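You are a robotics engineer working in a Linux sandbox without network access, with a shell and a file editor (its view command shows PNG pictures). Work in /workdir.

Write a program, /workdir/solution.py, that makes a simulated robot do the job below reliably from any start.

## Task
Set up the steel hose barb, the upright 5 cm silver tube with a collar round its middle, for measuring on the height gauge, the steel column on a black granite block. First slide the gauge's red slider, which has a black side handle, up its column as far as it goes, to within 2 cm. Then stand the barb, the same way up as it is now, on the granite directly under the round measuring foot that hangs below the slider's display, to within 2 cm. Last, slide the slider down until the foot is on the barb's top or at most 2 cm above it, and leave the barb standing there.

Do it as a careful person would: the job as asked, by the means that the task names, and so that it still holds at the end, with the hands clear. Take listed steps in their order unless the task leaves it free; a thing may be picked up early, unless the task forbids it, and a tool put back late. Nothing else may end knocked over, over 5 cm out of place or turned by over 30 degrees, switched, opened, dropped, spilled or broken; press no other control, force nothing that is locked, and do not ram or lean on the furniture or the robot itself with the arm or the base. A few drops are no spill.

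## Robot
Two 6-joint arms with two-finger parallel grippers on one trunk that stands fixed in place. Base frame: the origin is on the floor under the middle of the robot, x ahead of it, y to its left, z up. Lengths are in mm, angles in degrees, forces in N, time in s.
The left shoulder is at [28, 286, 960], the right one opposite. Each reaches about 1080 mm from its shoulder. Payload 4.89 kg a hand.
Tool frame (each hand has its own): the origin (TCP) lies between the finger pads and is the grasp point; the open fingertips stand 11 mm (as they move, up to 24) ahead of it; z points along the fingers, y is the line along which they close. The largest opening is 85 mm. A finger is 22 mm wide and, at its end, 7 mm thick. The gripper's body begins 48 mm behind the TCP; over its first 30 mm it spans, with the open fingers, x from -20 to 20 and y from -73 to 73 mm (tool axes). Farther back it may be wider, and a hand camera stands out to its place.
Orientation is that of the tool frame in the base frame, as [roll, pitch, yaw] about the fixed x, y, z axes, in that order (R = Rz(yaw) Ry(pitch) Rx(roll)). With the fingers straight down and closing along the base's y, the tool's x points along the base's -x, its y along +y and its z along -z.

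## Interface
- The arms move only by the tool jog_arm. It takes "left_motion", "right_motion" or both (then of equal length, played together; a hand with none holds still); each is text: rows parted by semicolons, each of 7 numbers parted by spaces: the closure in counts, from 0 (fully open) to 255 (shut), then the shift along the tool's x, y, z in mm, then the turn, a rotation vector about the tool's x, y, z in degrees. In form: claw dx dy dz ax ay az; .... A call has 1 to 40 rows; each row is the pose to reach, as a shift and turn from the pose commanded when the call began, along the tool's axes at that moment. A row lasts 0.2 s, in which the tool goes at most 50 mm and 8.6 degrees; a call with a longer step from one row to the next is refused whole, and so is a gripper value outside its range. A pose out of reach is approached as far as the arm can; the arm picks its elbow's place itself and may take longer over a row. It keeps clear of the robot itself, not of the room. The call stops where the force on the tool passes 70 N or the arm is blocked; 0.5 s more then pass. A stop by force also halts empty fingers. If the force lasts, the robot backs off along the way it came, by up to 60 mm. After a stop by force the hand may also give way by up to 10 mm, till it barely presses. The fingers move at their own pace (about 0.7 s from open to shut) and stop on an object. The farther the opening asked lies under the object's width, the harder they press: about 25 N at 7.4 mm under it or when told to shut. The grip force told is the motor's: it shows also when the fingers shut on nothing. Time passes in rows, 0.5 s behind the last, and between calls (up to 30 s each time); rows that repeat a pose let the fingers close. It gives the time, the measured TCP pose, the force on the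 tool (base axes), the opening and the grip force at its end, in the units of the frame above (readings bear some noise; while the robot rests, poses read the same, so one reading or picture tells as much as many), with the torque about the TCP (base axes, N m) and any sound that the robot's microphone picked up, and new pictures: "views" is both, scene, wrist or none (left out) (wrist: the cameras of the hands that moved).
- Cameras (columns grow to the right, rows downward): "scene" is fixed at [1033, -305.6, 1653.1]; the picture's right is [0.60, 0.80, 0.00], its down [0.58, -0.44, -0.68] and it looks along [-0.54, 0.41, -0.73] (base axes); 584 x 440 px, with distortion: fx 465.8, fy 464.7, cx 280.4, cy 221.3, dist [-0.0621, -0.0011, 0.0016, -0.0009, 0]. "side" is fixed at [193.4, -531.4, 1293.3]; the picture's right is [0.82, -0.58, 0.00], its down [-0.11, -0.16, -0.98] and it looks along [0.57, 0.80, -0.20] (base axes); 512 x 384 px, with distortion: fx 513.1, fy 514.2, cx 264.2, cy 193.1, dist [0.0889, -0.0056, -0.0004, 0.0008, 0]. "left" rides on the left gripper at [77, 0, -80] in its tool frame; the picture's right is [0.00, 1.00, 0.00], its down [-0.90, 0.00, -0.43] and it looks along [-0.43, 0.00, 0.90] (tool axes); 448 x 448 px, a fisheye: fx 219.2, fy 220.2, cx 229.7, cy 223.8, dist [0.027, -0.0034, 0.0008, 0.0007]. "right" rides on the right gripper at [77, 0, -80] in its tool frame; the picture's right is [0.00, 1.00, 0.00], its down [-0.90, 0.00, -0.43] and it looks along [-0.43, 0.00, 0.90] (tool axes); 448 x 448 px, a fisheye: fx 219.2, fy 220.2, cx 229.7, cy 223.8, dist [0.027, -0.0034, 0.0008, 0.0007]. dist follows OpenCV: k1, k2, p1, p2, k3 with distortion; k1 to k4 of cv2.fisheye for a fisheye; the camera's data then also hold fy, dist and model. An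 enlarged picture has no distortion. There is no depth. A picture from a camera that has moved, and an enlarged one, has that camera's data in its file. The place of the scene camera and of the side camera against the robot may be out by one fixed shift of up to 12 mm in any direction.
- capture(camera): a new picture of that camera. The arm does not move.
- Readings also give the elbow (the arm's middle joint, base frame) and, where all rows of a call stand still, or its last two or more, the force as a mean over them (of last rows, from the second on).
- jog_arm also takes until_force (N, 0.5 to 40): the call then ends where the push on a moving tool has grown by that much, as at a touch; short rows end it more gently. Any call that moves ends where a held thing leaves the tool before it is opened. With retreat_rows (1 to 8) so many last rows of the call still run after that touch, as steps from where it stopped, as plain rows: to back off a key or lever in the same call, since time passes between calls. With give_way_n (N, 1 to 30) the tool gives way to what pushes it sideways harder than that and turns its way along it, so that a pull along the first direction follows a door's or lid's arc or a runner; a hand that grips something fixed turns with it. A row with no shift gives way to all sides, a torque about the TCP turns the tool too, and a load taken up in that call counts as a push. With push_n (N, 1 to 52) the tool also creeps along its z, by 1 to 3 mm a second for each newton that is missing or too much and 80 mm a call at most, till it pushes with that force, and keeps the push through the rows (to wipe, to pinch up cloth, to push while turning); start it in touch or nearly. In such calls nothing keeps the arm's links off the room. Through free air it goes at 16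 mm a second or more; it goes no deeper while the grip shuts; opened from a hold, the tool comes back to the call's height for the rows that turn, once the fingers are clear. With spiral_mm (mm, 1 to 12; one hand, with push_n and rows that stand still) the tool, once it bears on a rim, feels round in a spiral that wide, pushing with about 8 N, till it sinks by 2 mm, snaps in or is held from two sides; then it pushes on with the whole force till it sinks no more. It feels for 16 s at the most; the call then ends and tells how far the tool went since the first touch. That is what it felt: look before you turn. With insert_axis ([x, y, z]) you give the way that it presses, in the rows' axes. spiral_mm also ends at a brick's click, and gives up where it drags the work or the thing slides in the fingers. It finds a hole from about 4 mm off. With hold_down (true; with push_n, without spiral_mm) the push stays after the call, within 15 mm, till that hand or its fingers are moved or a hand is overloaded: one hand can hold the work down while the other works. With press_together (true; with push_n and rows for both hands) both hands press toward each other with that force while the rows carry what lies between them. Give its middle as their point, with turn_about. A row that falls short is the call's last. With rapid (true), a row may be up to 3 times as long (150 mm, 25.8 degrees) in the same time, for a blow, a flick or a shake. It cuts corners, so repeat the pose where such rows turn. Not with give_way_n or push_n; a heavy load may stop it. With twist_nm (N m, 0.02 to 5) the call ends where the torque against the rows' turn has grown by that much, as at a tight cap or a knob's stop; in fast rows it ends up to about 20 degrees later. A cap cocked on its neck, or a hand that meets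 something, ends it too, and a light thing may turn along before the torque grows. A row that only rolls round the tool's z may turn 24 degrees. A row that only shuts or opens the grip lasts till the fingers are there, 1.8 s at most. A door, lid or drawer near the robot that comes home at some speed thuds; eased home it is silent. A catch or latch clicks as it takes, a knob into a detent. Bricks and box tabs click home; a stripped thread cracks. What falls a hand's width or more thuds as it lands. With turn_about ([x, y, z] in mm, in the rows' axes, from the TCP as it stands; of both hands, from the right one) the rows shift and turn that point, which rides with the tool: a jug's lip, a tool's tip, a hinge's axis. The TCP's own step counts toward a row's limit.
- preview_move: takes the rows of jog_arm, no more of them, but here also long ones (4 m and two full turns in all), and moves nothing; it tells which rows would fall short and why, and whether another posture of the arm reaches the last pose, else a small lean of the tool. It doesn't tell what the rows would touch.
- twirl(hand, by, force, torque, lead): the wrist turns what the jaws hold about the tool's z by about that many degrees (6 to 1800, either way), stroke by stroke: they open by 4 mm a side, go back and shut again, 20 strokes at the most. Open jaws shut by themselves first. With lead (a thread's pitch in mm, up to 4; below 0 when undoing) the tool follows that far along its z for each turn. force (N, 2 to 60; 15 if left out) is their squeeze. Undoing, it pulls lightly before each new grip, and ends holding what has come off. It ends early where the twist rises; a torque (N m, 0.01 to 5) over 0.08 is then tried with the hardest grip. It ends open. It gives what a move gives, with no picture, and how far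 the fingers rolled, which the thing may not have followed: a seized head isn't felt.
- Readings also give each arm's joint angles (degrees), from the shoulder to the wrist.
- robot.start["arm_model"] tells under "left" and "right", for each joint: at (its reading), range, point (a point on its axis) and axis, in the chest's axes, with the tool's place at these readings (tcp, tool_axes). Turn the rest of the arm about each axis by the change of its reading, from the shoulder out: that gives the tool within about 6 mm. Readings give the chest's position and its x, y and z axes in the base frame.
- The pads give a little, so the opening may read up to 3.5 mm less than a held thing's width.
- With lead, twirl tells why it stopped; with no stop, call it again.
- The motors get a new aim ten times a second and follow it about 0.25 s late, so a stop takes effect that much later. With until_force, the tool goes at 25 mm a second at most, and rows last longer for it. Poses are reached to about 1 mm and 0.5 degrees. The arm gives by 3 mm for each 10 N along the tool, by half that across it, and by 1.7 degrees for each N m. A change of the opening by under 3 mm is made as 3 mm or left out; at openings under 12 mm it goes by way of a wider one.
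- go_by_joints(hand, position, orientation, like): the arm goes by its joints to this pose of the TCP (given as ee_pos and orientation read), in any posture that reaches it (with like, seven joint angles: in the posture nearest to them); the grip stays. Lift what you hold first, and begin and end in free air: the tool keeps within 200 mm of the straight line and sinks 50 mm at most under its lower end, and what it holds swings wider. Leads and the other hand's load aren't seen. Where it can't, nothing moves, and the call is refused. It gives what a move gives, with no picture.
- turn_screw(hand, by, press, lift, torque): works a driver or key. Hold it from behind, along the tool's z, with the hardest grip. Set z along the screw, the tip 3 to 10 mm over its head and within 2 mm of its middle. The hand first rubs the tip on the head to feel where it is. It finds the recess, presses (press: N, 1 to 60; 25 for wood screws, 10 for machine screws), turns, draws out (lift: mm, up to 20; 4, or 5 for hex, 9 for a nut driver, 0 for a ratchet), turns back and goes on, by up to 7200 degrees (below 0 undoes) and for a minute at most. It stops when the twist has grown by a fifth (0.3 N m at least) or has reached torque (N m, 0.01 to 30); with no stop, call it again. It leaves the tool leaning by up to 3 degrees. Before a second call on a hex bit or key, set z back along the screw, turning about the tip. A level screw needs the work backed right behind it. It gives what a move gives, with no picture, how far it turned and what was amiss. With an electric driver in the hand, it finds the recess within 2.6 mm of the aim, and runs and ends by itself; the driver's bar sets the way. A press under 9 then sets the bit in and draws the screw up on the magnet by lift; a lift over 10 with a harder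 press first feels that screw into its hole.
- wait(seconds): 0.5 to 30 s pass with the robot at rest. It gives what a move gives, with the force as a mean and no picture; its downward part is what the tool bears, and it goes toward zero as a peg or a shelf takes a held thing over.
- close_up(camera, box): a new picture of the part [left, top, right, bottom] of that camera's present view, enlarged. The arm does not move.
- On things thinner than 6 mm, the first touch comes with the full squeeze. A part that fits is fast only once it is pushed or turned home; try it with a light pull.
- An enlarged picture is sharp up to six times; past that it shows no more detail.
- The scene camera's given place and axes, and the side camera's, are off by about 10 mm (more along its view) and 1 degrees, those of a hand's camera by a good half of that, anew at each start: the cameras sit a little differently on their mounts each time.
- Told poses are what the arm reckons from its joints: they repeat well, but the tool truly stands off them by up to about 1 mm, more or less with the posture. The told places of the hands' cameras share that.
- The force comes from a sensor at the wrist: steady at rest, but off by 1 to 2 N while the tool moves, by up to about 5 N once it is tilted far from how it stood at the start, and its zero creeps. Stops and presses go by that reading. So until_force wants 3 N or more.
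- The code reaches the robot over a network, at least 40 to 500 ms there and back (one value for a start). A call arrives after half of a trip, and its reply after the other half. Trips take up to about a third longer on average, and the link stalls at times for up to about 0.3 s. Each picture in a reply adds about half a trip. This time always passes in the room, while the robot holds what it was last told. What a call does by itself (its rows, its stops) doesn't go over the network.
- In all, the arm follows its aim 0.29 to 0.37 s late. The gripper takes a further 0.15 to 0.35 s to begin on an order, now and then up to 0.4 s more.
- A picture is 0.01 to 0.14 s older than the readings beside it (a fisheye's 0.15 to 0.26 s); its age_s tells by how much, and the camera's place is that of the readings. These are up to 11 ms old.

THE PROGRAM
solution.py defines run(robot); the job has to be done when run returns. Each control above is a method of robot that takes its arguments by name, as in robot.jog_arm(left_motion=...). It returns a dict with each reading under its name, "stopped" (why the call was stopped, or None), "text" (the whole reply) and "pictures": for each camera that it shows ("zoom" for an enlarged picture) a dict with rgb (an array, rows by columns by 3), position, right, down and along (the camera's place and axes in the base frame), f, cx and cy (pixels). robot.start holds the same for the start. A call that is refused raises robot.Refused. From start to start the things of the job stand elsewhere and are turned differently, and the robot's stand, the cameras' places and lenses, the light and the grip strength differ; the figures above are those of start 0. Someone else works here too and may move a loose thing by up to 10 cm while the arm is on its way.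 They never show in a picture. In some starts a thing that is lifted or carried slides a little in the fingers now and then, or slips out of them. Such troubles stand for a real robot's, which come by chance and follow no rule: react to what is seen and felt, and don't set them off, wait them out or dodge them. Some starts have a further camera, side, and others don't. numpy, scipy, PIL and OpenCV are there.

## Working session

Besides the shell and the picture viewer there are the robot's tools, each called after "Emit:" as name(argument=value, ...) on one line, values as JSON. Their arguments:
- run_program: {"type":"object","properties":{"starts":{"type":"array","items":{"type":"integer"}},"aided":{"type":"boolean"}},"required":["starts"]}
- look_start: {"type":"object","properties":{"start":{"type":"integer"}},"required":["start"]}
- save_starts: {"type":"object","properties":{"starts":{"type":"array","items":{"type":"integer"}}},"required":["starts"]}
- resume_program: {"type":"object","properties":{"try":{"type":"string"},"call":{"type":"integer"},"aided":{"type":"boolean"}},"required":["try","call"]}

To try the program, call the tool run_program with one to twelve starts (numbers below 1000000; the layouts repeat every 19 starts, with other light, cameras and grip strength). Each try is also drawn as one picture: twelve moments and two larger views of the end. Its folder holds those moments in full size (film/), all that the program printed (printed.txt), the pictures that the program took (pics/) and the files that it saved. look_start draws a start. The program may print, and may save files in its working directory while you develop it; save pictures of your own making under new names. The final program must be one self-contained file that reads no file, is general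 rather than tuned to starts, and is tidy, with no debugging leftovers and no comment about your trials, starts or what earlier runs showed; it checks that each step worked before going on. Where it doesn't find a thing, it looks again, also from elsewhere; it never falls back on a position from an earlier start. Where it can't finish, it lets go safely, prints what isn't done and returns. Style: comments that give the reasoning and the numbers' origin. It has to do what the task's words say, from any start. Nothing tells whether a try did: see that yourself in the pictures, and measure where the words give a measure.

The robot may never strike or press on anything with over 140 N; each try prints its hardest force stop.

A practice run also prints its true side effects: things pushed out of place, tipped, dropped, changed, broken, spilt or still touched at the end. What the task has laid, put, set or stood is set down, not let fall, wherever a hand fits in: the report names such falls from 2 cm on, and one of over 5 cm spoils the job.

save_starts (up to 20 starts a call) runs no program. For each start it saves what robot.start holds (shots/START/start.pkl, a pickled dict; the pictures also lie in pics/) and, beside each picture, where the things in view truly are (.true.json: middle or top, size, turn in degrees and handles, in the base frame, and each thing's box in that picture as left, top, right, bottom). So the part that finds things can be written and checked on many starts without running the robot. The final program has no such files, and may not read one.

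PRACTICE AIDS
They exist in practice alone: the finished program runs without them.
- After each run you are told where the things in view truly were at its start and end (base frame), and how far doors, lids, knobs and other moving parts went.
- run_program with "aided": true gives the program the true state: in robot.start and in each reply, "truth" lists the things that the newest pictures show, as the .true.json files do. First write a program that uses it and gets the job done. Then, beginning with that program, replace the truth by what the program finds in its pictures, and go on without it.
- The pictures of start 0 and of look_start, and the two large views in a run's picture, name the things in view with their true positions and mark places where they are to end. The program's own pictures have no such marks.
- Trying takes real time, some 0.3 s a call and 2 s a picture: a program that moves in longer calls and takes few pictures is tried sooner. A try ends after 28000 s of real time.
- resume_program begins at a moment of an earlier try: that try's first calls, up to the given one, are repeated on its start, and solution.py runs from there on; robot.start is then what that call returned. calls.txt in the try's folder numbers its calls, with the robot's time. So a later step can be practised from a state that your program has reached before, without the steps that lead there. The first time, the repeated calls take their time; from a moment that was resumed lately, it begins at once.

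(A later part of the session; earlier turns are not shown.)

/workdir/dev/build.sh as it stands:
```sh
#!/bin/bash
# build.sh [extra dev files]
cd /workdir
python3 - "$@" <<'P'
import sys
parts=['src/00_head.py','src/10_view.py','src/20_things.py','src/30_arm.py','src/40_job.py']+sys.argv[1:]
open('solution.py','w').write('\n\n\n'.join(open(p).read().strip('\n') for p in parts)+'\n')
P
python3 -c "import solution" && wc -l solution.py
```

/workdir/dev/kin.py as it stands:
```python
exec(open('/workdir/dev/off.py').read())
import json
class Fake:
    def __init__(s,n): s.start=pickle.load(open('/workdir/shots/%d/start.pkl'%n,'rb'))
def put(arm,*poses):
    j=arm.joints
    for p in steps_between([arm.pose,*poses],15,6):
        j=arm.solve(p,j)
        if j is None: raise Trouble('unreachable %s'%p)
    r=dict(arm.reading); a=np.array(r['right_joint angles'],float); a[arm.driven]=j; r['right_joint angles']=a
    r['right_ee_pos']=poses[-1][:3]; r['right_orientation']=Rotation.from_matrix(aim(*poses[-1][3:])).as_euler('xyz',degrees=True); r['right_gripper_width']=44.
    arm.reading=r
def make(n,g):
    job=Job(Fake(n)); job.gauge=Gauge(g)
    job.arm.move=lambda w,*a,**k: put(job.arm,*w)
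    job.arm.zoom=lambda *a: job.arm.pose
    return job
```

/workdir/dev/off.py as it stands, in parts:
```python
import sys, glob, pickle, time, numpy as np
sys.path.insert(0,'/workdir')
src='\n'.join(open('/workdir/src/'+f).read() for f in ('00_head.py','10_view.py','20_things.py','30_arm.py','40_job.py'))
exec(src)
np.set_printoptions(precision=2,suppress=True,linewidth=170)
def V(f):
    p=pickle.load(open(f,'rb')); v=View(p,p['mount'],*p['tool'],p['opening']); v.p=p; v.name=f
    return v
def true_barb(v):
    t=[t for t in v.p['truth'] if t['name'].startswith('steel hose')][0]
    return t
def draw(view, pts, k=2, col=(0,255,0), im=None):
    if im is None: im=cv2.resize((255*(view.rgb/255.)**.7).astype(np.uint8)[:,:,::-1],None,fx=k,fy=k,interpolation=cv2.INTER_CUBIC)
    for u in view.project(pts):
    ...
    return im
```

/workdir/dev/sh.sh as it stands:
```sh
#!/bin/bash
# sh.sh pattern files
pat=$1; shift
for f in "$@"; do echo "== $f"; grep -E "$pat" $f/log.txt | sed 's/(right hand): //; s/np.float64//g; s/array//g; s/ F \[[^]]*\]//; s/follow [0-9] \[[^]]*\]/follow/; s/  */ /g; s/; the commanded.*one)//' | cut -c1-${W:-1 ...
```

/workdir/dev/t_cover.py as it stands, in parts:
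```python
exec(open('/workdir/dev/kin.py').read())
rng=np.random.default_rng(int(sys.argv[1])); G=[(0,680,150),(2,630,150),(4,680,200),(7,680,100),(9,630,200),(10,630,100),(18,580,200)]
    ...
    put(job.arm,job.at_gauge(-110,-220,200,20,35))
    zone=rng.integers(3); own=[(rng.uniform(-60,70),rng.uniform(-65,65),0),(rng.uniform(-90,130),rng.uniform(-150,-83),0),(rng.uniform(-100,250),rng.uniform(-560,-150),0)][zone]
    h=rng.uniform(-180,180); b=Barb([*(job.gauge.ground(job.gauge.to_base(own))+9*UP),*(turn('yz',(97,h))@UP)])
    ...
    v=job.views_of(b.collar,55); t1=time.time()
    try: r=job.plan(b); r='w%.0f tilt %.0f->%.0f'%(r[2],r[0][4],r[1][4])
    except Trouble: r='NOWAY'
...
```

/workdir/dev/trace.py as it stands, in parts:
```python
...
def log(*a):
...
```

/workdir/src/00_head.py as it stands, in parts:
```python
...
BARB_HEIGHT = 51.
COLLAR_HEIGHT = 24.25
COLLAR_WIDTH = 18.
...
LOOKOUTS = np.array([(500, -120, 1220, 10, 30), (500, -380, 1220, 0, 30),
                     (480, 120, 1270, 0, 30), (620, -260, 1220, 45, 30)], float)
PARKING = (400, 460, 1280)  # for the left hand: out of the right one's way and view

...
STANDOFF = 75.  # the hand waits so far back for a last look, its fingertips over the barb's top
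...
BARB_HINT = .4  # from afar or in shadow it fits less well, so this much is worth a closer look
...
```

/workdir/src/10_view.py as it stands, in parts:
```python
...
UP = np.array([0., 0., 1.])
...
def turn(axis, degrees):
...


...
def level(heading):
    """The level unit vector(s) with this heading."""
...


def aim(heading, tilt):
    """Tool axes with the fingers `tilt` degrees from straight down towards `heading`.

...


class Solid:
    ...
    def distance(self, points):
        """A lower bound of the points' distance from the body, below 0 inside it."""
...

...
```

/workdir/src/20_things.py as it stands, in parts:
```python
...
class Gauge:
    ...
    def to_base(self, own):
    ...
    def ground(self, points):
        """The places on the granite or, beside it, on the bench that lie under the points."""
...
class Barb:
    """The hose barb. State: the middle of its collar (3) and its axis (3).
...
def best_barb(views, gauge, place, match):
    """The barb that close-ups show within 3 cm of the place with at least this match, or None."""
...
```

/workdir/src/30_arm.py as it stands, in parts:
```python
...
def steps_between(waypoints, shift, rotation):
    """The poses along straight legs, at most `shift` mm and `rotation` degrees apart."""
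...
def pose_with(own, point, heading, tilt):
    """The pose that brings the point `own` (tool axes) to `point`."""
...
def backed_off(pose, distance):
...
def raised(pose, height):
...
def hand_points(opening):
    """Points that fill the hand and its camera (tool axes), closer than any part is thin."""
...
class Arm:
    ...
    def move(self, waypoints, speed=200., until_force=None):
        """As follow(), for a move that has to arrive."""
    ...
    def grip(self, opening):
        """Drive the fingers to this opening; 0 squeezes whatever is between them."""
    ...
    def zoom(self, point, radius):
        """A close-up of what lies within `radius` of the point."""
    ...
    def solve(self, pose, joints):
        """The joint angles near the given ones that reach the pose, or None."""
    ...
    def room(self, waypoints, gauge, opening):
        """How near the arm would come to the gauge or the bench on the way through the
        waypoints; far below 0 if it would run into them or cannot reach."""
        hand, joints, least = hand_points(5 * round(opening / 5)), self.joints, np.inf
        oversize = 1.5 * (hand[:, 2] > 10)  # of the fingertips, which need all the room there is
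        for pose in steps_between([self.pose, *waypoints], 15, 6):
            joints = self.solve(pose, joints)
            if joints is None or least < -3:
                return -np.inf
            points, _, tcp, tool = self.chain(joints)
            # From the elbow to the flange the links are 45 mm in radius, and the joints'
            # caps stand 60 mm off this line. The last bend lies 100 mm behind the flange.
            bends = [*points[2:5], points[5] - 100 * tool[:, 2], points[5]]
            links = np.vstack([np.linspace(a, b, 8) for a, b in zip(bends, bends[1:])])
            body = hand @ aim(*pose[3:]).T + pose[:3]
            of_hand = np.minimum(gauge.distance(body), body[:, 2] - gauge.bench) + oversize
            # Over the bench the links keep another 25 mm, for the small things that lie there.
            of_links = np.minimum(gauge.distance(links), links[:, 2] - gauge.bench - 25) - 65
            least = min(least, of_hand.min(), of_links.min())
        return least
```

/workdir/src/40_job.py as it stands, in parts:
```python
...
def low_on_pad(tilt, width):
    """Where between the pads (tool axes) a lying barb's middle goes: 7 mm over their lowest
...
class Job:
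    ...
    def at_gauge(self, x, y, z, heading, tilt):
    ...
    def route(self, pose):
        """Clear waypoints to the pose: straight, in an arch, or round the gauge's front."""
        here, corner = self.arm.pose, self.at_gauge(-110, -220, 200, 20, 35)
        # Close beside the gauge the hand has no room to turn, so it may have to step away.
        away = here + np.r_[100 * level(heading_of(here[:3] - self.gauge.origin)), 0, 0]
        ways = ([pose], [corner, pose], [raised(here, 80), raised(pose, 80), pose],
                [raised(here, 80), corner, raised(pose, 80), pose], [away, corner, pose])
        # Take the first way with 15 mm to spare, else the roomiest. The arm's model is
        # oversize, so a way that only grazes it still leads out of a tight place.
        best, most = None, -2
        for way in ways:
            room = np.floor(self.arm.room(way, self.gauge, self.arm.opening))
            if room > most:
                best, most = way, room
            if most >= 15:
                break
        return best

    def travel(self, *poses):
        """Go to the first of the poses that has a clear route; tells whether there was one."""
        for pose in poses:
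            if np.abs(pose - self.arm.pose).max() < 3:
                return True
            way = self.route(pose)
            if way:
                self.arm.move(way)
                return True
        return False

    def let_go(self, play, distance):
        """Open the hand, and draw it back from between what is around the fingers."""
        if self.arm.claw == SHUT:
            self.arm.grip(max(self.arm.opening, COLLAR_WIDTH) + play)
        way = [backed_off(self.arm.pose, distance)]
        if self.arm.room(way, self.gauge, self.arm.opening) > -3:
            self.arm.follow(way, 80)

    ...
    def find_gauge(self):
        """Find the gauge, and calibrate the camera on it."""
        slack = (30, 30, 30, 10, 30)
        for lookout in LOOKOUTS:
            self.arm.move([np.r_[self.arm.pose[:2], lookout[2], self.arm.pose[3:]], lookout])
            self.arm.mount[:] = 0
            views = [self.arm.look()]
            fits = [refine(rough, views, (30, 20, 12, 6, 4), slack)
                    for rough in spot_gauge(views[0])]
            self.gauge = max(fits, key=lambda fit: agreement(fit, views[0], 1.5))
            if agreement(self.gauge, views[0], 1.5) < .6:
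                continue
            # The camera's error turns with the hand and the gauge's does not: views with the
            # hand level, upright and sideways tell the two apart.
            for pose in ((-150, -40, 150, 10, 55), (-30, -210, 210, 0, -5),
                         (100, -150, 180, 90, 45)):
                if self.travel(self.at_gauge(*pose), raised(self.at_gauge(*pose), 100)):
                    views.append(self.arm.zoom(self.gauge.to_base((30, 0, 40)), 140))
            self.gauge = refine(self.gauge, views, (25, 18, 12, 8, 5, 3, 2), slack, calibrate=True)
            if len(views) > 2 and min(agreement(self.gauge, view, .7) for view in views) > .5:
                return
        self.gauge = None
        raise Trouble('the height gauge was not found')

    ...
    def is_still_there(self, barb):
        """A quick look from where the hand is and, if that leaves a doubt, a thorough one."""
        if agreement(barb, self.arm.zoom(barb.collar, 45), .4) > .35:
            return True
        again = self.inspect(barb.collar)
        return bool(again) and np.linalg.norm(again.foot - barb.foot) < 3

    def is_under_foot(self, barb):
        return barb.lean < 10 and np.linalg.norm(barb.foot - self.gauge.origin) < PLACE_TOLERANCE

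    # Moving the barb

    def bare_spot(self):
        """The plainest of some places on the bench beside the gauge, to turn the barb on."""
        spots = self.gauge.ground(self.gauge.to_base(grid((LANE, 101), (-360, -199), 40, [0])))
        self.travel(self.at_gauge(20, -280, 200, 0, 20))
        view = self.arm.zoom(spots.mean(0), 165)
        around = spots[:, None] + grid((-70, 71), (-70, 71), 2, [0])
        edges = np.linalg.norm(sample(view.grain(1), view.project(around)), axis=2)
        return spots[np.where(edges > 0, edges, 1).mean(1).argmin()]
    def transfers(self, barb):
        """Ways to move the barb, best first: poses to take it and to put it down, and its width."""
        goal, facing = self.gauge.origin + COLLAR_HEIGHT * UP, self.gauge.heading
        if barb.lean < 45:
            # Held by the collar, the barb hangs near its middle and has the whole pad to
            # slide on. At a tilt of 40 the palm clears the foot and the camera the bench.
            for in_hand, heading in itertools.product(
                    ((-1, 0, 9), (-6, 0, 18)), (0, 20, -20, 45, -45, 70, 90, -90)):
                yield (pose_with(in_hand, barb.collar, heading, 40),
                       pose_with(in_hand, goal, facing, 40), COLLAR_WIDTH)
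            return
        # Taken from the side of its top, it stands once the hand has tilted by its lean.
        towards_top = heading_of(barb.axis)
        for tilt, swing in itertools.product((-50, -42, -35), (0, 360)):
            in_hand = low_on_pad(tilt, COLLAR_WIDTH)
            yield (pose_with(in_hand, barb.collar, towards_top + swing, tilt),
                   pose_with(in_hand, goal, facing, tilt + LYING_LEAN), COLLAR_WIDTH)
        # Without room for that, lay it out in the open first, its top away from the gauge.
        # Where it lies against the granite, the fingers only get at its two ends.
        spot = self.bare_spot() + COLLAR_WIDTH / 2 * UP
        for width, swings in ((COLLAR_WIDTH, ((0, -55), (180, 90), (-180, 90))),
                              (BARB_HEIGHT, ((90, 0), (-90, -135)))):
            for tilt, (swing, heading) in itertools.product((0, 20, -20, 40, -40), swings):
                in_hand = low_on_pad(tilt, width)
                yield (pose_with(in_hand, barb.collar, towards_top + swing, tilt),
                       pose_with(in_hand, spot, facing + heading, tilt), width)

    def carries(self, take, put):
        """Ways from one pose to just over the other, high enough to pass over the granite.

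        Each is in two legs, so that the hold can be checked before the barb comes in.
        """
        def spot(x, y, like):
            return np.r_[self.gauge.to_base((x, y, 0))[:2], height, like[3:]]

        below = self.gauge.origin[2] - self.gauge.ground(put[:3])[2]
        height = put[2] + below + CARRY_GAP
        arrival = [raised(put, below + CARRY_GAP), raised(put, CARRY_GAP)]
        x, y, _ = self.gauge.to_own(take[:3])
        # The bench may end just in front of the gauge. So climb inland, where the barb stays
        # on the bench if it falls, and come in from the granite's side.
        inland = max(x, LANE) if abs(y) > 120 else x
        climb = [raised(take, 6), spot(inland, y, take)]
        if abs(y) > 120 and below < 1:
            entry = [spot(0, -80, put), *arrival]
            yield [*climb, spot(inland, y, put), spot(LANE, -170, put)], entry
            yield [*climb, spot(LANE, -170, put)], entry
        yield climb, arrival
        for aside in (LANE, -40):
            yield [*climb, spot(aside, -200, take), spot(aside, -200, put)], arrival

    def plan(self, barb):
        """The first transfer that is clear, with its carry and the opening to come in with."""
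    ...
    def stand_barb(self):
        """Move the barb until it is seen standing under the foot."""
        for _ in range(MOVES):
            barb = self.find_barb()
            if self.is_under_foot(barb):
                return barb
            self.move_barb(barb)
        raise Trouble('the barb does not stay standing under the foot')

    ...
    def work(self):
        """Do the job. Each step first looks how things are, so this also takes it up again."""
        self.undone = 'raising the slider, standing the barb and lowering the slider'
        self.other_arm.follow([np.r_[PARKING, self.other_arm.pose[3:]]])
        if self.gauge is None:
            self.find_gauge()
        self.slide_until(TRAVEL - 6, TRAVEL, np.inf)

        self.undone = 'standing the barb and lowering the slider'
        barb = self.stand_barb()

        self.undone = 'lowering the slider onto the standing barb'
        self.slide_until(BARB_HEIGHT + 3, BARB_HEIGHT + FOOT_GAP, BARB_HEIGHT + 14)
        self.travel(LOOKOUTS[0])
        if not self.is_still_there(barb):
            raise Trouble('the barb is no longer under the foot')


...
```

```bash
cd /workdir; for s in 41 56; do tail -12 runs/013_start$s/log.txt | grep -E "follow|STILL|BEST" | cut -c1-200; done; W=190 dev/sh.sh "GAUGE|STILL|BEST|PLAN|LIED|stopped|INSPECT" runs/013_start44 | sed 's/mount.*//; s/cpu.*//' | head -70
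```

```text
 150.3   follow 1 [ 500. -120. 1220.   10.   30.] (200.0, None)  -> [ 499.7 -119.7 1220.9    9.9   30. ] F [0.3, 0.1, 0.0] w 43.5  
 150.3   STILL 0.44
 154.1   follow 1 [ 590.7  150.1 1080.2    0.    30. ] (200.0, None)  -> [ 589.8  150.5 1080.5    0.1   29.9] F [-0.1, 0.0, 0.0] w 43.5  
 157.8   follow 1 [ 602.4  121.8 1080.2   45.    30. ] (200.0, None)  -> [ 602.8  122.  1081.    44.7   30.2] F [-0.6, 0.4, 2.7] w 44.7  
 157.8   BEST [31, 32] 0.56 [630.7 150.1 930.2] off 1 0.0
 143.5   follow 1 [ 500. -120. 1220.   10.   30.] (200.0, None)  -> [ 500.6 -120.1 1220.8   10.2   29.8] F [-1.3, 0.8, -0.3] w 44.0  
 143.5   STILL 0.64
 147.1   follow 1 [ 539.9  199.6 1078.8    0.    30. ] (200.0, None)  -> [ 540.6  199.9 1078.5   -0.3   29.8] F [-1.3, -0.3, -0.8] w 44.0  
 150.3   follow 1 [ 551.6  171.4 1078.8   45.    30. ] (200.0, None)  -> [ 551.4  171.4 1080.6   45.    30.2] F [-4.0, 0.5, 1.0] w 44.8  
 150.3   BEST [31, 32] 0.49 [579.9 199.6 928.8] off 0 0.0
== runs/013_start44
 18.2 GAUGE [632. 150.6 906. -0.1 13.8] err [ 2. 0.6 1. -0.1 -0.1] 
 22.1 GAUGE [632. 150.7 905.8 -0.1 13.8] err [ 2. 0.7 0.8 -0.1 -0.1] 
 37.6 follow (6,) {'until_force': 6} -> [ 731.2 94. 1119.3 90.4 44.8] w 15.5 stopped in row 11 the force on the tool changed by as much as barb ([529.0, -90.0, 886.0], 0, 119.0) in hand [294
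 42.7 GAUGE [632.5 150.5 905.9 0.5 140.1] err [1.5 1.5 0.9 0.5 0.1] 
 46.6 BEST [12] 0.79 [531. -89.2 885.2] off 2 0.0
 56.0 BEST [13, 14] 0.80 [530.8 -89.2 885.2] off 2 0.0
 56.0 INSPECT [530.8 -89.2 885.2] -> (([530.9, -89.7, 885.2]), (0.0), (-74.0)) true ([529.0, -90.0, 886.0], 0, 119.0) 
 56.0 LIED [ 525.1 -183.9 885.2]
 56.0 PLAN [ 518.5 -183.9 891.5 0. 40. ] [625.9 150.4 936.4 0.5 40. ] 18.0 [4, 3] 44.0 
 61.1 STILL 0.00
 65.7 BEST [16, 17] 0.00 [ 525.1 -183.9 885.2] off 94 None
 65.7 INSPECT [ 525.1 -183.9 885.2] -> None true ([529.0, -90.0, 886.0], 0, 119.0) 
 72.0 BEST [18, 19] 0.00 [ 525.1 -183.9 885.2] off 94 None
 72.0 INSPECT [ 525.1 -183.9 885.2] -> None true ([529.0, -90.0, 886.0], 0, 119.0) 
 78.9 BEST [22] 0.72 [530.7 -90.1 885.2] off 2 0.0
 86.2 BEST [23, 24] 0.79 [531.1 -89.8 885.4] off 2 0.0
 86.2 INSPECT [531.1 -89.8 885.4] -> (([531.1, -89.7, 885. ]), (0.0), (-62.0)) true ([529.0, -90.0, 886.0], 0, 119.0) 
 86.2 PLAN [524.5 -89.7 891.3 0. 40. ] [625.9 150.4 936.4 0.5 40. ] 18.0 [4, 3] 44.0 
 90.9 STILL 0.78
 103.9 follow (150,) -> [624.7 150.6 951.5 0.8 40.2] w 0.0 stopped in row 10 the held thing left the tool; the commanded barb ([673.0, 143.0, 916.0], 101, -14.0) in hand [-13.9 -8.3 58.2]
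 112.6 BEST [26, 27] 0.32 [624.7 150.6 930.2] off 51 None
 112.6 INSPECT [624.7 150.6 930.2] -> None true ([675.0, 141.0, 914.0], 97, -64.0) 
 121.8 BEST [30] 0.32 [802.5 247.2 869.9] off 166 None
 121.8 BEST [31] 0.76 [675.1 142.2 914.9] off 1 97.0
 142.2 BEST [32, 33] 0.60 [676.2 142.2 915. ] off 2 97.0
 142.2 INSPECT [676.2 142.2 915. ] -> (([676.3, 142.3, 915.1]), (97.0), (-11.0)) true ([675.0, 141.0, 914.0], 97, -64.0) 
 149.6 PLAN [ 675.3 137. 930.8 -100.8 -40. ] [ 681.7 -212.9 885.6 -134.5 -40. ] 51.0 [2, 2] 64.0 
 172.4 STILL 0.20
 185.2 BEST [36, 37] 0.67 [676.3 142.3 915.1] off 2 97.0
 185.2 INSPECT [676.3 142.3 915.1] -> (([675.5, 141.7, 915.2]), (97.0), (-10.0)) true ([675.0, 141.0, 914.0], 97, -64.0) 
 207.4 follow (150,) -> [ 678.3 -61. 946.1 -120.2 -40.4] w 23.9 stopped in row 7 the held thing left the tool; the commanded barb ([681.0, -59.0, 869.0], 97, -64.0) in hand [-47.6 1.6 60.7]
 219.4 BEST [38, 39] 0.00 [678.3 -61. 885.2] off 66 None
 219.4 INSPECT [678.3 -61. 885.2] -> None true ([727.0, -106.0, 869.0], 97, -22.0) 
 225.7 BEST [42] 0.74 [ 725.9 -104.4 869.9] off 2 97.0
 241.9 BEST [43, 44] 0.78 [ 728.5 -106.5 870. ] off 2 97.0
 241.9 INSPECT [ 728.5 -106.5 870. ] -> (([ 728.6, -106.7, 869.7]), (97.0), (72.0)) true ([727.0, -106.0, 869.0], 97, -22.0) 
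 249.6 PLAN [ 728.6 -106.7 886.5 72. 0. ] [ 685.4 -209.1 886.7 -54.5 0. ] 18.0 [2, 2] 44.0 
 253.4 STILL 0.67
 271.1 follow (10,) {'until_force': 3.5} -> [ 686.1 -209. 885.4 -54.1 -0.1] w 18.0 stopped in row 11 the force on the tool changed by as much as barb ([686.0, -211.0, 869.0], 97, -145.0) in 
 280.6 BEST [47, 48] 0.75 [ 685.9 -210. 885.2] off 0 97.0
 280.6 INSPECT [ 685.9 -210. 885.2] -> (([ 687. , -209.3, 870. ]), (97.0), (-53.0)) true ([686.0, -210.0, 869.0], 97, -145.0) 
 280.6 PLAN [ 693.4 -217.7 886.7 -53.1 -50. ] [614.6 150.3 938.6 0.5 47. ] 18.0 [4, 3] 44.0 
 287.4 STILL 0.44
 307.6 follow (10,) {'until_force': 3.5} -> [615.1 150.6 939.9 0.4 47. ] w 18.0 stopped in row 10 the force on the tool changed by as much as barb ([634.0, 150.0, 931.0], 1, -76.0) in hand [
 316.5 BEST [50, 51] 0.80 [615.2 150.1 930.2] off 19 0.0
 316.5 INSPECT [615.2 150.1 930.2] -> (([635.4, 150.5, 930.2]), (0.0), (-87.0)) true ([634.0, 150.0, 931.0], 0, -76.0) 
 323.7 GAUGE [632.2 150.3 906. 0.5 139.8] err [1.2 1.3 1. 0.5 0. ] 
 340.6 GAUGE [632.7 150.3 905.9 0.5 58.6] err [ 1.7 1.3 0.9 0.5 -0. ] 
 344.4 STILL 0.18
 352.1 BEST [55, 56] 0.47 [635.4 150.5 930.2] off 2 None
 352.1 INSPECT [635.4 150.5 930.2] -> None true ([634.0, 150.0, 931.0], 0, -76.0) 
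 360.2 GAUGE [632.6 150.2 906. 0.5 57. ] err [1.6 1.2 1. 0.5 0.1] 
 373.9 follow (6,) {'until_force': 6} -> [ 732.2 94.2 1119. 90.8 44.4] w 15.5 stopped in row 11 the force on the tool changed by as much as barb ([635.0, 149.0, 931.0], 0, -76.0) in hand [ 9
 378.2 GAUGE [632.9 149.8 906. 0.8 139.8] err [ 1.9 0.8 1. 0.8 -0.2] 
 388.7 BEST [59, 60] 0.67 [635.4 150.5 930.2] off 2 0.0
 388.7 INSPECT [635.4 150.5 930.2] -> (([636.2, 149.7, 930.2]), (0.0), (-141.0)) true ([635.0, 149.0, 931.0], 0, -76.0) 
 393.9 GAUGE [633. 149.6 906. 0.9 139.9] err [ 2. 0.6 1. 0.9 -0.1] 
 409.5 GAUGE [633.3 149.6 906. 0.9 60.3] err [ 1.3 0.6 1. 0.9 -0.1] 
 413.5 STILL 0.26
 421.2 BEST [64, 65] 0.47 [636.2 149.7 930.2] off 1 None
 421.2 INSPECT [636.2 149.7 930.2] -> None true ([635.0, 149.0, 931.0], 0, -75.0) 
 429.2 GAUGE [633.4 149.6 906. 0.9 58.3] err [ 1.4 0.6 1. 0.9 -0. ] 
 442.9 follow (6,) {'until_force': 6} -> [ 732.7 93.9 1119.4 91. 44.7] w 15.5 stopped in row 12 the force on the tool changed by as much as barb ([635.0, 149.0, 931.0], 0, -75.0) in hand [ 9
 447.8 GAUGE [633.7 149.5 906. 1. 139.7] err [ 1.7 0.5 1. 1. -0.3] 
 458.7 BEST [68, 69] 0.62 [636.2 149.7 930.2] off 1 0.0
 458.7 INSPECT [636.2 149.7 930.2] -> (([636.2, 149.8, 929.9]), (0.0), (-127.0)) true ([635.0, 149.0, 931.0], 0, -75.0) 
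 464.8 GAUGE [633.4 149.6 906. 0.9 139.9] err [ 1.4 0.6 1. 0.9 -0.1] 
 481.7 GAUGE [633.6 149.5 905.9 1. 60.2] err [ 1.6 1.5 0.9 1. -0.2] 
 485.7 STILL 0.20
```

```bash
cd /workdir; python3 - <<'E'
def edit(p,pairs):
    s=open(p).read()
    for a,b in pairs:
        assert s.count(a)==1,(p,a,s.count(a))
        s=s.replace(a,b)
    open(p,'w').write(s)
edit('src/30_arm.py',[
('''        for pose in steps_between([self.pose, *waypoints], 15, 6):
            joints = self.solve(pose, joints)
            if joints is None or least < -3:
''','''        for step, pose in enumerate(steps_between([self.pose, *waypoints], 15, 6)):
            joints = self.solve(pose, joints)
            if joints is None or least < 0:
'''),
('''            least = min(least, of_hand.min(), of_links.min())
''','''            # The hand may start in a tight place: it gets three steps to gain its distance.
            least = min(least, min(of_hand.min(), of_links.min()) + 2 * max(3 - step, 0))
'''),
('''waypoints; far below 0 if it would run into them or cannot reach."""''','''waypoints; below 0 if it would run into them or cannot reach."""'''),
])
s=open('src/40_job.py').read()
old=s[s.index("        # Take the first way with 15 mm"):s.index("    def travel(self")]
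edit('src/40_job.py',[
(old,'''        # Take the first way with 15 mm to spare, else the roomiest that has 5: the arm
        # strays by about that much at full speed.
        best, most = None, 4
        for way in ways:
            room = np.floor(self.arm.room(way, self.gauge, self.arm.opening))
            if room > most:
                best, most = way, room
            if most >= 15:
                break
        return best

'''),
("self.arm.room(way, self.gauge, self.arm.opening) > -3:","self.arm.room(way, self.gauge, self.arm.opening) >= 0:"),
('''            for pose in ((-150, -40, 150, 10, 55), (-30, -210, 210, 0, -5),
                         (100, -150, 180, 90, 45)):
''','''            for pose in AROUND_GAUGE:
'''),
('''        self.travel(LOOKOUTS[0])
        if not self.is_still_there(barb):
''','''        if not any(map(self.sees_barb_under_foot, AROUND_GAUGE)):
'''),
('''        barb = self.stand_barb()
''','''        self.stand_barb()
'''),
('''            if self.is_under_foot(barb):
                return barb
''','''            if self.is_under_foot(barb):
                return
'''),
('''    # Moving the barb
''','''    def sees_barb_under_foot(self, pose):
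        """A look from this pose at the gauge, low enough to see in under the lowered foot."""
        goal = self.gauge.origin + COLLAR_HEIGHT * UP
        if not self.travel(self.at_gauge(*pose)):
            return False
        barb = best_barb([self.arm.zoom(goal, 55)], self.gauge, goal, BARB_HINT)
        return bool(barb) and self.is_under_foot(barb)

    # Moving the barb
'''),
])
edit('src/00_head.py',[
('''PARKING =''','''# In the gauge's frame: from its front, from above and from its handle's side.
AROUND_GAUGE = ((-150, -40, 150, 10, 55), (-30, -210, 210, 0, -5), (100, -150, 180, 90, 45))
PARKING ='''),
])
E
cat > dev/t_skew.py <<'E'
exec(open('/workdir/dev/kin.py').read())
rng=np.random.default_rng(int(sys.argv[1])); G=[(0,680,150),(2,630,150),(4,680,200),(7,680,100),(9,630,200),(10,630,100),(18,580,200)]
t0=time.time()
while time.time()-t0<500:
    k,gx,gy=G[rng.integers(len(G))]; job=make(k,[gx,gy,906,0,140]); spot=job.gauge.ground(job.gauge.to_base((90,-280,0)))+9*UP
    put(job.arm,job.at_gauge(-110,-220,200,20,35))
    own=(rng.uniform(0,62),rng.uniform(-60,50),0); h=rng.uniform(-180,180); b=Barb([*(job.gauge.to_base(own)+9*UP),*(turn('yz',(97,h))@UP)])
    if job.gauge.distance(b.collar+np.outer(np.linspace(-24,27,6),b.axis)+8*UP).min()<7: continue
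    ok=[]
    for w,swings,skews in ((18,(0,180,-180),(0,25,-25)),(51,(90,-90,270,-270),(0,))):
      for tilt,swing,skew in itertools.product((20,40,50,60,-40,-55),swings,skews):
        ih=low_on_pad(tilt,w); take=pose_with(ih,b.collar,h+swing+skew,tilt)
        if not -200<take[3]<200 or job.gauge.distance(hand_points(5*round((w+26)/5))@aim(*take[3:]).T+take[:3]).min()<-1.5: continue
        way=job.route(backed_off(take,STANDOFF))
        if way and job.arm.room([*way,take],job.gauge,w+(26 if skew else 13))>=0:
            pt=pose_with(ih,spot+(3*UP if tilt>40 else 0),{0:-55,180:90,-180:90,90:0,-270:0,-90:-135,270:-135}[swing],min(tilt,40))
            c=any(job.arm.room([*way,take,*l[0],*l[1],pt,backed_off(pt,75)],job.gauge,w)>=0 for l in job.carries(take,pt))
            ok.append('%s%d/%d/%d%s'%('A' if w==18 else 'E',tilt,take[3],skew,'' if c else '!'))
    print(k,np.round(own[:2]),'%.0f'%h,*ok,flush=True)
E
(python3 dev/t_skew.py 1 > /tmp/c1.txt & python3 dev/t_skew.py 2 > /tmp/c2.txt; wait); cat /tmp/c[12].txt | wc -l;  cat /tmp/c[12].txt | cut -c1-140 | head -60
```

```text
82
7 [ 59. -44.] 162 E40/71/0! E50/71/0! E60/71/0! E-40/-108/0! E-55/-108/0!
7 [ 19. -13.] 118 A40/92/-25 A50/117/0! A50/92/-25 A60/117/0 A60/92/-25 A-55/-62/0! A-55/-87/-25! E50/27/0! E60/27/0!
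2 [ 34. -57.] 91 A20/66/-25 A40/91/0 A40/116/25 A40/66/-25 A50/91/0 A50/116/25 A50/66/-25 A60/91/0 A60/116/25 A60/66/-25 A-40/-88/0! A-40/-6
4 [ 33. -24.] 104 A40/78/-25 A50/103/0 A50/78/-25 A60/103/0 A60/78/-25 A-40/-101/-25! A-55/-76/0! A-55/-101/-25! E50/13/0! E-55/193/0!
0 [ 28. -45.] -35 A50/-9/25 A50/120/-25 A60/-9/25 A60/120/-25 A-55/-59/-25 E40/55/0 E50/55/0 E60/55/0 E-40/-124/0 E-55/-124/0!
4 [ 13. -31.] 90 A40/90/0 A40/65/-25 A50/90/0 A50/115/25 A50/65/-25 A60/90/0 A60/115/25 A60/65/-25 A-40/-89/0! A-55/-89/0! A-55/-64/25! A-55
0 [30. 48.] 166 A50/-13/0 A50/11/25 A50/-38/-25! A60/-13/0 A60/11/25 A60/-38/-25
2 [45. -0.] -80 A50/74/-25 A60/74/-25 A-55/-105/-25
10 [60. -3.] -138
2 [39. 25.] 41
10 [ 2. -2.] -15 A40/-14/0 A40/10/25 A50/-14/0 A50/10/25 A50/-39/-25 A60/-14/0 A60/10/25 A60/-39/-25 A-55/165/0! A-55/190/25! E50/75/0 E60/7
18 [ 4. 11.] 127 A40/-28/25 A50/101/-25 A50/-28/25 A60/101/-25 A60/-28/25 A-55/151/25! E50/36/0! E60/36/0!
2 [16. 32.] 3 A40/3/0 A50/3/0 A50/28/25 A50/-21/-25 A60/3/0 A60/28/25 A60/-21/-25 A-55/183/0! A-55/158/-25! E60/93/0
9 [32. 23.] -127 A60/78/25 E60/-36/0!
7 [42. 27.] -111
10 [ 50. -39.] -151 A40/54/25 A50/54/25 A60/29/0 A60/54/25 A-40/-125/25 A-55/-125/25 E50/119/0! E60/119/0! E-55/-60/0!
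2 [53. 36.] -10 A60/-35/-25!
10 [ 17. -59.] 52 A20/77/25 A40/52/0 A40/77/25 A40/27/-25 A50/52/0 A50/77/25 A50/27/-25 A60/52/0 A60/77/25 A60/27/-25 A-40/-127/0! A-40/-102
2 [ 52. -29.] -103 A40/77/0 A40/52/-25 A50/77/0 A50/102/25 A50/52/-25 A60/77/0 A60/102/25 A60/52/-25 A-40/-102/0 A-55/-102/0 A-55/-77/25 A-5
10 [40. 29.] 167 A50/-38/-25! A60/-38/-25!
18 [30. 38.] -28 A50/-2/25 A60/-27/0 A60/-2/25
2 [ 37. -57.] 62 A20/62/0 A40/62/0 A40/87/25 A40/37/-25 A50/62/0 A50/87/25 A50/37/-25 A60/62/0 A60/87/25 A60/37/-25 A-40/-117/0! A-40/-92/25
7 [51. 37.] 58 E50/-32/0! E60/-32/0!
18 [15. 25.] -104 A60/76/0 A60/101/25 E50/-13/0 E60/-13/0 E-55/166/0!
18 [ 4. 31.] -121 A50/34/-25 A60/84/25 A60/34/-25 E40/-30/0 E50/-30/0 E60/-30/0
10 [ 23. -25.] 69 A40/68/0 A40/93/25 A50/68/0 A50/93/25 A50/43/-25 A60/68/0 A60/93/25 A60/43/-25 A-55/-111/0! A-55/-86/25! A-55/-136/-25! E5
10 [ 25. -59.] -86 A20/69/-25 A40/94/0 A40/119/25 A40/69/-25 A50/94/0 A50/119/25 A50/69/-25 A60/94/0 A60/119/25 A60/69/-25 A-40/-85/0 A-40/-
2 [ 26. -48.] 48 A40/47/0 A40/72/25 A50/47/0 A50/72/25 A50/22/-25 A60/47/0 A60/72/25 A60/22/-25 A-40/-132/0! A-40/-107/25! A-55/-132/0! A-55
10 [45. 12.] -25
4 [54. 10.] 112
2 [ 34. -38.] 179 A50/-1/0 A60/-1/0 A60/23/25 E40/88/0! E50/88/0! E60/88/0! E-40/-91/0! E-55/-91/0!
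4 [ 15. -32.] -154 A40/51/25 A40/1/-25 A50/26/0 A50/51/25 A50/1/-25 A60/26/0 A60/51/25 A60/1/-25 A-55/-128/25 E50/116/0! E60/116/0! E-55/-63
18 [47. 17.] -134 A60/71/25 A-55/-108/25
2 [ 23. -14.] 59 A40/84/25 A50/59/0 A50/84/25 A60/59/0 A60/84/25 A60/34/-25 A-55/-120/0! A-55/-95/25! E50/-30/0!
9 [36. 32.] 82 A60/81/0 E50/-8/0!
7 [ 23. -11.] -48 A50/-22/25 A50/107/-25 A60/-22/25 A60/107/-25 A-55/-72/-25
2 [ 13. -29.] -67 A40/88/-25 A50/113/0 A50/88/-25 A60/113/0 A60/138/25 A60/88/-25 A-55/-66/0 A-55/-41/25 A-55/-91/-25 E50/23/0 E60/23/0
0 [19.  3.] 170 A50/-10/0 A50/14/25 A60/-10/0 A60/14/25 E50/79/0! E60/79/0! E-55/-100/0!
18 [49. 24.] 35
7 [ 30. -37.] -132 A40/47/0 A40/72/25 A50/47/0 A50/72/25 A50/22/-25 A60/47/0 A60/72/25 A60/22/-25 A-40/-107/25 A-55/-132/0 A-55/-107/25
0 [31. 26.] -74 A60/81/-25 E50/16/0
10 [19. 30.] -147 A40/8/-25 A50/33/0 A50/8/-25 A60/8/-25
2 [37. 20.] -112 A60/67/0 A60/92/25 A-55/-87/25 E50/-22/0!
18 [17. 12.] 22 A40/-2/-25 A50/22/0 A50/-2/-25 A60/22/0 A60/-2/-25
0 [  9. -12.] 61 A40/85/25 A50/60/0 A50/85/25 A50/35/-25 A60/60/0 A60/85/25 A60/35/-25 A-55/-119/0! A-55/-94/25! E50/-29/0! E60/-29/0!
18 [39. 46.] 66 E60/-24/0!
4 [ 24. -39.] -55 A40/99/-25 A50/124/0 A50/99/-25 A60/124/0 A60/99/-25 A-40/-80/-25 A-55/-55/0 A-55/-80/-25 E50/34/0 E60/34/0
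9 [55. 25.] -65
7 [57. -8.] 70 A60/69/0 A60/44/-25 A-55/-135/-25!
9 [  6. -38.] 138 A40/113/-25! A40/-16/25 A50/113/-25 A50/-41/0! A50/-16/25 A60/113/-25 A60/-16/25 A-40/-66/-25! A-55/163/25! A-55/-41/0! A-
0 [42. 33.] 52 E50/-38/0! E60/-38/0!
7 [32.  5.] 130 A50/105/-25! A60/105/-25 A60/-49/0! A-55/-74/-25!
4 [27. 38.] 41 A50/15/-25 A60/15/-25
0 [31. 16.] -58 A50/97/-25! A60/97/-25 A-55/-82/-25
10 [ 32. -36.] -144 A40/61/25 A50/36/0 A50/61/25 A50/11/-25 A60/36/0 A60/61/25 A60/11/-25 A-40/-118/25 A-55/-118/25 E50/126/0! E60/126/0! E-
7 [ 44. -10.] 143 E50/53/0! E60/53/0! E-55/-126/0!
0 [ 52. -18.] 171 E50/80/0! E60/80/0! E-55/-99/0!
10 [ 47. -15.] -109 A40/70/0 A50/70/0 A50/95/25 A50/45/-25 A60/70/0 A60/95/25 A60/45/-25 A-40/-109/0 A-55/-109/0 A-55/-84/25 A-55/-134/-25
9 [ 11. -40.] 37 A40/62/25 A40/12/-25 A50/37/0 A50/62/25 A50/12/-25 A60/37/0 A60/62/25 A60/12/-25 A-40/-117/25! A-55/192/-25! A-55/-117/25! 
2 [ 1. 32.] -144 A40/10/-25 A50/35/0 A50/10/-25 A60/35/0 A60/10/-25
```

```bash
cd /workdir; python3 - <<'E'
p='src/40_job.py'; s=open(p).read()
i=s.index("        # Without room for that, lay it out"); j=s.index("    def carries(")
s=s[:i]+'''        # Without room for that, lay it out in the open first, best with its top away from
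        # the gauge. Where it lies against the granite, the fingers only get at its two ends.
        # Closing up to 25 degrees askew, they turn it straight, and at a tilt of 60 they
        # reach under the slider; but over the bench the camera needs a tilt of 40 or less.
        spot = self.bare_spot() + COLLAR_WIDTH / 2 * UP
        across, ends = ((0, -55), (180, 90), (-180, 90)), ((90, 0), (-90, -135))
        for width, swings, skew in ((COLLAR_WIDTH, across, 0), (BARB_HEIGHT, ends, 0),
                                    (COLLAR_WIDTH, across, 25), (COLLAR_WIDTH, across, -25)):
            for tilt, (swing, best) in itertools.product((0, 20, -20, 40, -40, 60), swings):
                in_hand = low_on_pad(tilt, width)
                for heading in (best, 45):
                    yield (pose_with(in_hand, barb.collar, towards_top + swing + skew, tilt),
                           pose_with(in_hand, spot, facing + heading, min(tilt, 40)), width)

'''+s[j:]
open(p,'w').write(s)
E
sed -i "s/r='w%.0f tilt %.0f->%.0f'%(r\[2\],r\[0\]\[4\],r\[1\]\[4\])/r='w%.0f tilt %.0f->%.0f h %.0f->%.0f'%(r[2],r[0][4],r[1][4],r[0][3],r[1][3])/; s/<400/<500/; s/zone=rng.integers(3)/zone=rng.integers(2)/; s/(rng.uniform(-60,70),rng.uniform(-65,65),0)/(rng.uniform(-20,62),rng.uniform(-65,50),0)/; s/rng.uniform(-150,-83)/rng.uniform(-125,-83)/" dev/t_cover.py
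(python3 dev/t_cover.py 3 > /tmp/c1.txt & python3 dev/t_cover.py 4 > /tmp/c2.txt; wait); cat /tmp/c[12].txt | awk '{print $2}' | sort | uniq -c; cat /tmp/c[12].txt | grep -E "NOWAY|views [01]"; cat /tmp/c[12].txt | grep -v NOWAY | grep -v "tilt -50"
```

```text
     23 0
     22 1
0 1 [-81. -87.] -81 views 2 NOWAY 82s
10 0 [-1. 27.] -122 views 2 w51 tilt 40->40 h -32->0 42s
9 1 [  24. -107.] 164 views 2 w51 tilt 20->20 h 74->-135 42s
10 0 [33. 15.] -67 views 2 w18 tilt 60->40 h 88->90 86s
0 1 [  80. -124.] -147 views 2 w18 tilt 20->20 h 33->90 10s
4 1 [  90. -107.] -143 views 2 w18 tilt 40->40 h 37->90 18s
7 1 [ -47. -117.] 24 views 2 w18 tilt 20->20 h 24->-55 7s
9 1 [  -9. -121.] 129 views 2 w18 tilt 20->20 h 129->-55 8s
7 0 [ 4. -8.] 16 views 2 w18 tilt 40->40 h 16->-55 12s
18 1 [  -9. -100.] 8 views 2 w51 tilt 20->20 h 98->0 27s
9 0 [ 23. -41.] -39 views 2 w51 tilt 40->40 h 51->0 18s
0 0 [  9. -10.] 88 views 2 w18 tilt 40->40 h 88->-55 12s
4 0 [ 27. -28.] -40 views 2 w51 tilt 40->40 h 50->0 24s
10 1 [ -28. -111.] 157 views 2 w18 tilt 40->40 h 157->-55 16s
18 0 [14. 12.] 137 views 2 w18 tilt 60->40 h -43->90 23s
2 0 [ 28. -45.] -157 views 2 w18 tilt 60->40 h 23->90 18s
18 0 [43. -8.] 134 views 2 w18 tilt 60->40 h 109->-55 66s
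0 0 [ 39. -56.] -138 views 2 w18 tilt -42->55 h -138->0 2s
0 1 [   6. -107.] 139 views 2 w18 tilt 40->40 h 139->-55 19s
7 0 [ 25. -46.] 45 views 2 w18 tilt 40->40 h 45->-55 16s
18 0 [33.  1.] 152 views 2 w51 tilt 60->40 h 62->45 46s
7 0 [20. -7.] 51 views 2 w18 tilt 60->40 h 51->-55 26s
10 1 [  11. -110.] 167 views 2 w51 tilt 0->0 h 77->-135 42s
10 0 [ 9. 47.] -38 views 2 w18 tilt 60->40 h -38->-55 24s
4 0 [ 46. -53.] -152 views 2 w18 tilt 60->40 h 28->90 27s
0 1 [  21. -122.] 74 views 2 w18 tilt 20->20 h 74->-55 8s
9 0 [ 33. -22.] 42 views 2 w18 tilt 60->40 h 42->-55 19s
0 0 [ -2. -57.] -5 views 2 w18 tilt 40->40 h -5->-55 13s
9 1 [  73. -117.] -30 views 2 w18 tilt 20->20 h 150->90 9s
7 1 [  49. -125.] 143 views 2 w18 tilt 20->20 h 143->-55 8s
10 0 [25. 33.] 47 views 2 w18 tilt 60->40 h 22->-55 60s
9 0 [-11.  38.] 97 views 2 w51 tilt 40->40 h 7->45 30s
9 0 [ 45. -55.] 13 views 2 w51 tilt 40->40 h 103->0 26s
10 1 [  94. -109.] 155 views 2 w51 tilt 20->20 h 65->-135 30s
7 1 [   1. -112.] -8 views 2 w51 tilt 0->0 h 82->0 28s
10 0 [36. 50.] -119 views 2 w51 tilt 60->40 h -29->0 20s
2 1 [ 102. -113.] -11 views 2 w51 tilt 20->20 h 79->0 27s
0 0 [ 46. -31.] 4 views 2 w51 tilt 60->40 h 94->0 32s
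```

```bash
cd /workdir; cat > dev/topple.py <<'E'
# ======== practice harness (after sabotage.py): knock the barb over on the granite
ROUNDS = 4
def sabotage(job, rng, barb):
    take, put, width, legs, opening = job.plan(barb)
    job.travel(backed_off(take, STANDOFF)); job.arm.grip(opening); job.arm.move([take], until_force=5); job.arm.grip(0)
    d = np.array([rng.uniform(-15, 15), rng.uniform(-45, 10), 0, 0, 0])
    job.arm.move([raised(take, 5), raised(take + d, 5), take + d], 50); job.let_go(26, 75); job.arm.grip(1)
    c = barb.collar + d[:3] + 20 * UP
    for n in range(50):
        h = rng.uniform(-50, 110)
        a, b = (pose_with((0, 0, 24), c + k * level(h), h, 50) for k in (-30, 16))
        w = job.route(a)
        if w and job.arm.room([*w, b], job.gauge, 1) > 3: break
    job.arm.move(w); job.arm.move([b], 60); job.arm.move([backed_off(a, 40)]); job.arm.grip(44)
    job.last_place = barb.collar + d[:3]; log('SABOTAGE', d, h)
E
dev/build.sh dev/trace.py dev/sabotage.py dev/topple.py
```

```text
1229 solution.py
```

Emit:
run_program(starts=[50,51,45], aided=true)

```text
start 50: the program ran to its end; ended at 777 s after 257 calls; force stops 0; side effects: none; picture: runs/014_start50/film.png
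truly, at the start (base frame, mm): slider of the height gauge middle [679.0, 98.0, 989.0], slid to 13.9 (shut 140.0, open 0.0); steel hose barb middle [596.0, -376.0, 886.0], turned 61.0 degrees; granite under the gauge's foot top [630.0, 100.0, 905.0], turned -90.0 degrees; on key of the height gauge middle [614.0, 100.0, 973.0], slid to -0.0 (shut 0.0, open 2.0); height gauge middle [660.0, 100.0, 1007.0], turned -90.0 degrees
truly, at the end (base frame, mm): slider of the height gauge middle [679.0, 98.0, 1115.0], slid to 139.4 (shut 140.0, open 0.0); steel hose barb middle [630.0, 99.0, 931.0], turned 25.0 degrees; granite under the gauge's foot top [630.0, 100.0, 905.0], turned -90.0 degrees
truly, parts that move: slider of the height gauge slides from 140 (shut) to 0 (open) mm: 13.9 at the start, 13.8 to 140 on the way, 139.4 at the end; on key of the height gauge slides from 0 (shut) to 2 (open) mm: -0 at the start, -0 to -0 on the way, -0 at the end; parts scale tare button slides from 0 (shut) to 2 (open) mm: -0 at the start, -0 to -0 on the way, -0 at the end; arm of the inspection lamp turns from 0 (shut) to 70 (open) degrees: 0 at the start, 0 to 0 on the way, 0 at the end
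rounds 5

start 51: the program ran to its end; ended at 873 s after 282 calls; force stops 0; side effects: none; picture: runs/014_start51/film.png
truly, at the start (base frame, mm): slider of the height gauge middle [679.0, 148.0, 989.0], slid to 13.9 (shut 140.0, open 0.0); steel hose barb middle [725.0, -265.0, 886.0], turned -47.0 degrees; granite under the gauge's foot top [630.0, 150.0, 905.0], turned -90.0 degrees; on key of the height gauge middle [614.0, 150.0, 973.0], slid to -0.0 (shut 0.0, open 2.0)
truly, at the end (base frame, mm): slider of the height gauge middle [679.0, 148.0, 1115.0], slid to 139.3 (shut 140.0, open 0.0); steel hose barb middle [631.0, 150.0, 931.0], turned 116.0 degrees; granite under the gauge's foot top [630.0, 150.0, 905.0], turned -90.0 degrees; on key of the height gauge middle [614.0, 150.0, 1098.0], slid to -0.0 (shut 0.0, open 2.0)
truly, parts that move: slider of the height gauge slides from 140 (shut) to 0 (open) mm: 13.9 at the start, 13.9 to 140 on the way, 139.3 at the end; on key of the height gauge slides from 0 (shut) to 2 (open) mm: -0 at the start, -0 to -0 on the way, -0 at the end; parts scale tare button slides from 0 (shut) to 2 (open) mm: -0 at the start, -0 to -0 on the way, -0 at the end; arm of the inspection lamp turns from 0 (shut) to 70 (open) degrees: 0 at the start, 0 to 0 on the way, 0 at the end
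The barb has slipped out of the hand.
The barb has slipped out of the hand.
rounds 5

start 45: the program ran to its end; ended at 1200 s after 388 calls; force stops 0; side effects: none; picture: runs/014_start45/film.png
truly, at the start (base frame, mm): slider of the height gauge middle [729.0, 98.0, 989.0], slid to 13.9 (shut 140.0, open 0.0); steel hose barb middle [572.0, -237.0, 886.0], turned -83.0 degrees; granite under the gauge's foot top [680.0, 100.0, 905.0], turned -90.0 degrees
truly, at the end (base frame, mm): slider of the height gauge middle [729.0, 98.0, 1115.0], slid to 139.2 (shut 140.0, open 0.0); steel hose barb middle [681.0, 99.0, 931.0], turned -123.0 degrees; granite under the gauge's foot top [680.0, 100.0, 905.0], turned -90.0 degrees
truly, parts that move: slider of the height gauge slides from 140 (shut) to 0 (open) mm: 13.9 at the start, 13.8 to 140 on the way, 139.2 at the end; on key of the height gauge slides from 0 (shut) to 2 (open) mm: -0 at the start, -0 to -0 on the way, -0 at the end; parts scale tare button slides from 0 (shut) to 2 (open) mm: -0 at the start, -0 to -0 on the way, -0 at the end; arm of the inspection lamp turns from 0 (shut) to 70 (open) degrees: 0 at the start, 0 to 0 on the way, 0 at the end
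The barb has slipped out of the hand.
The barb has slipped out of the hand.
The barb has slipped out of the hand.
The barb has slipped out of the hand.
The barb has slipped out of the hand.
The barb has slipped out of the hand.
rounds 5
```

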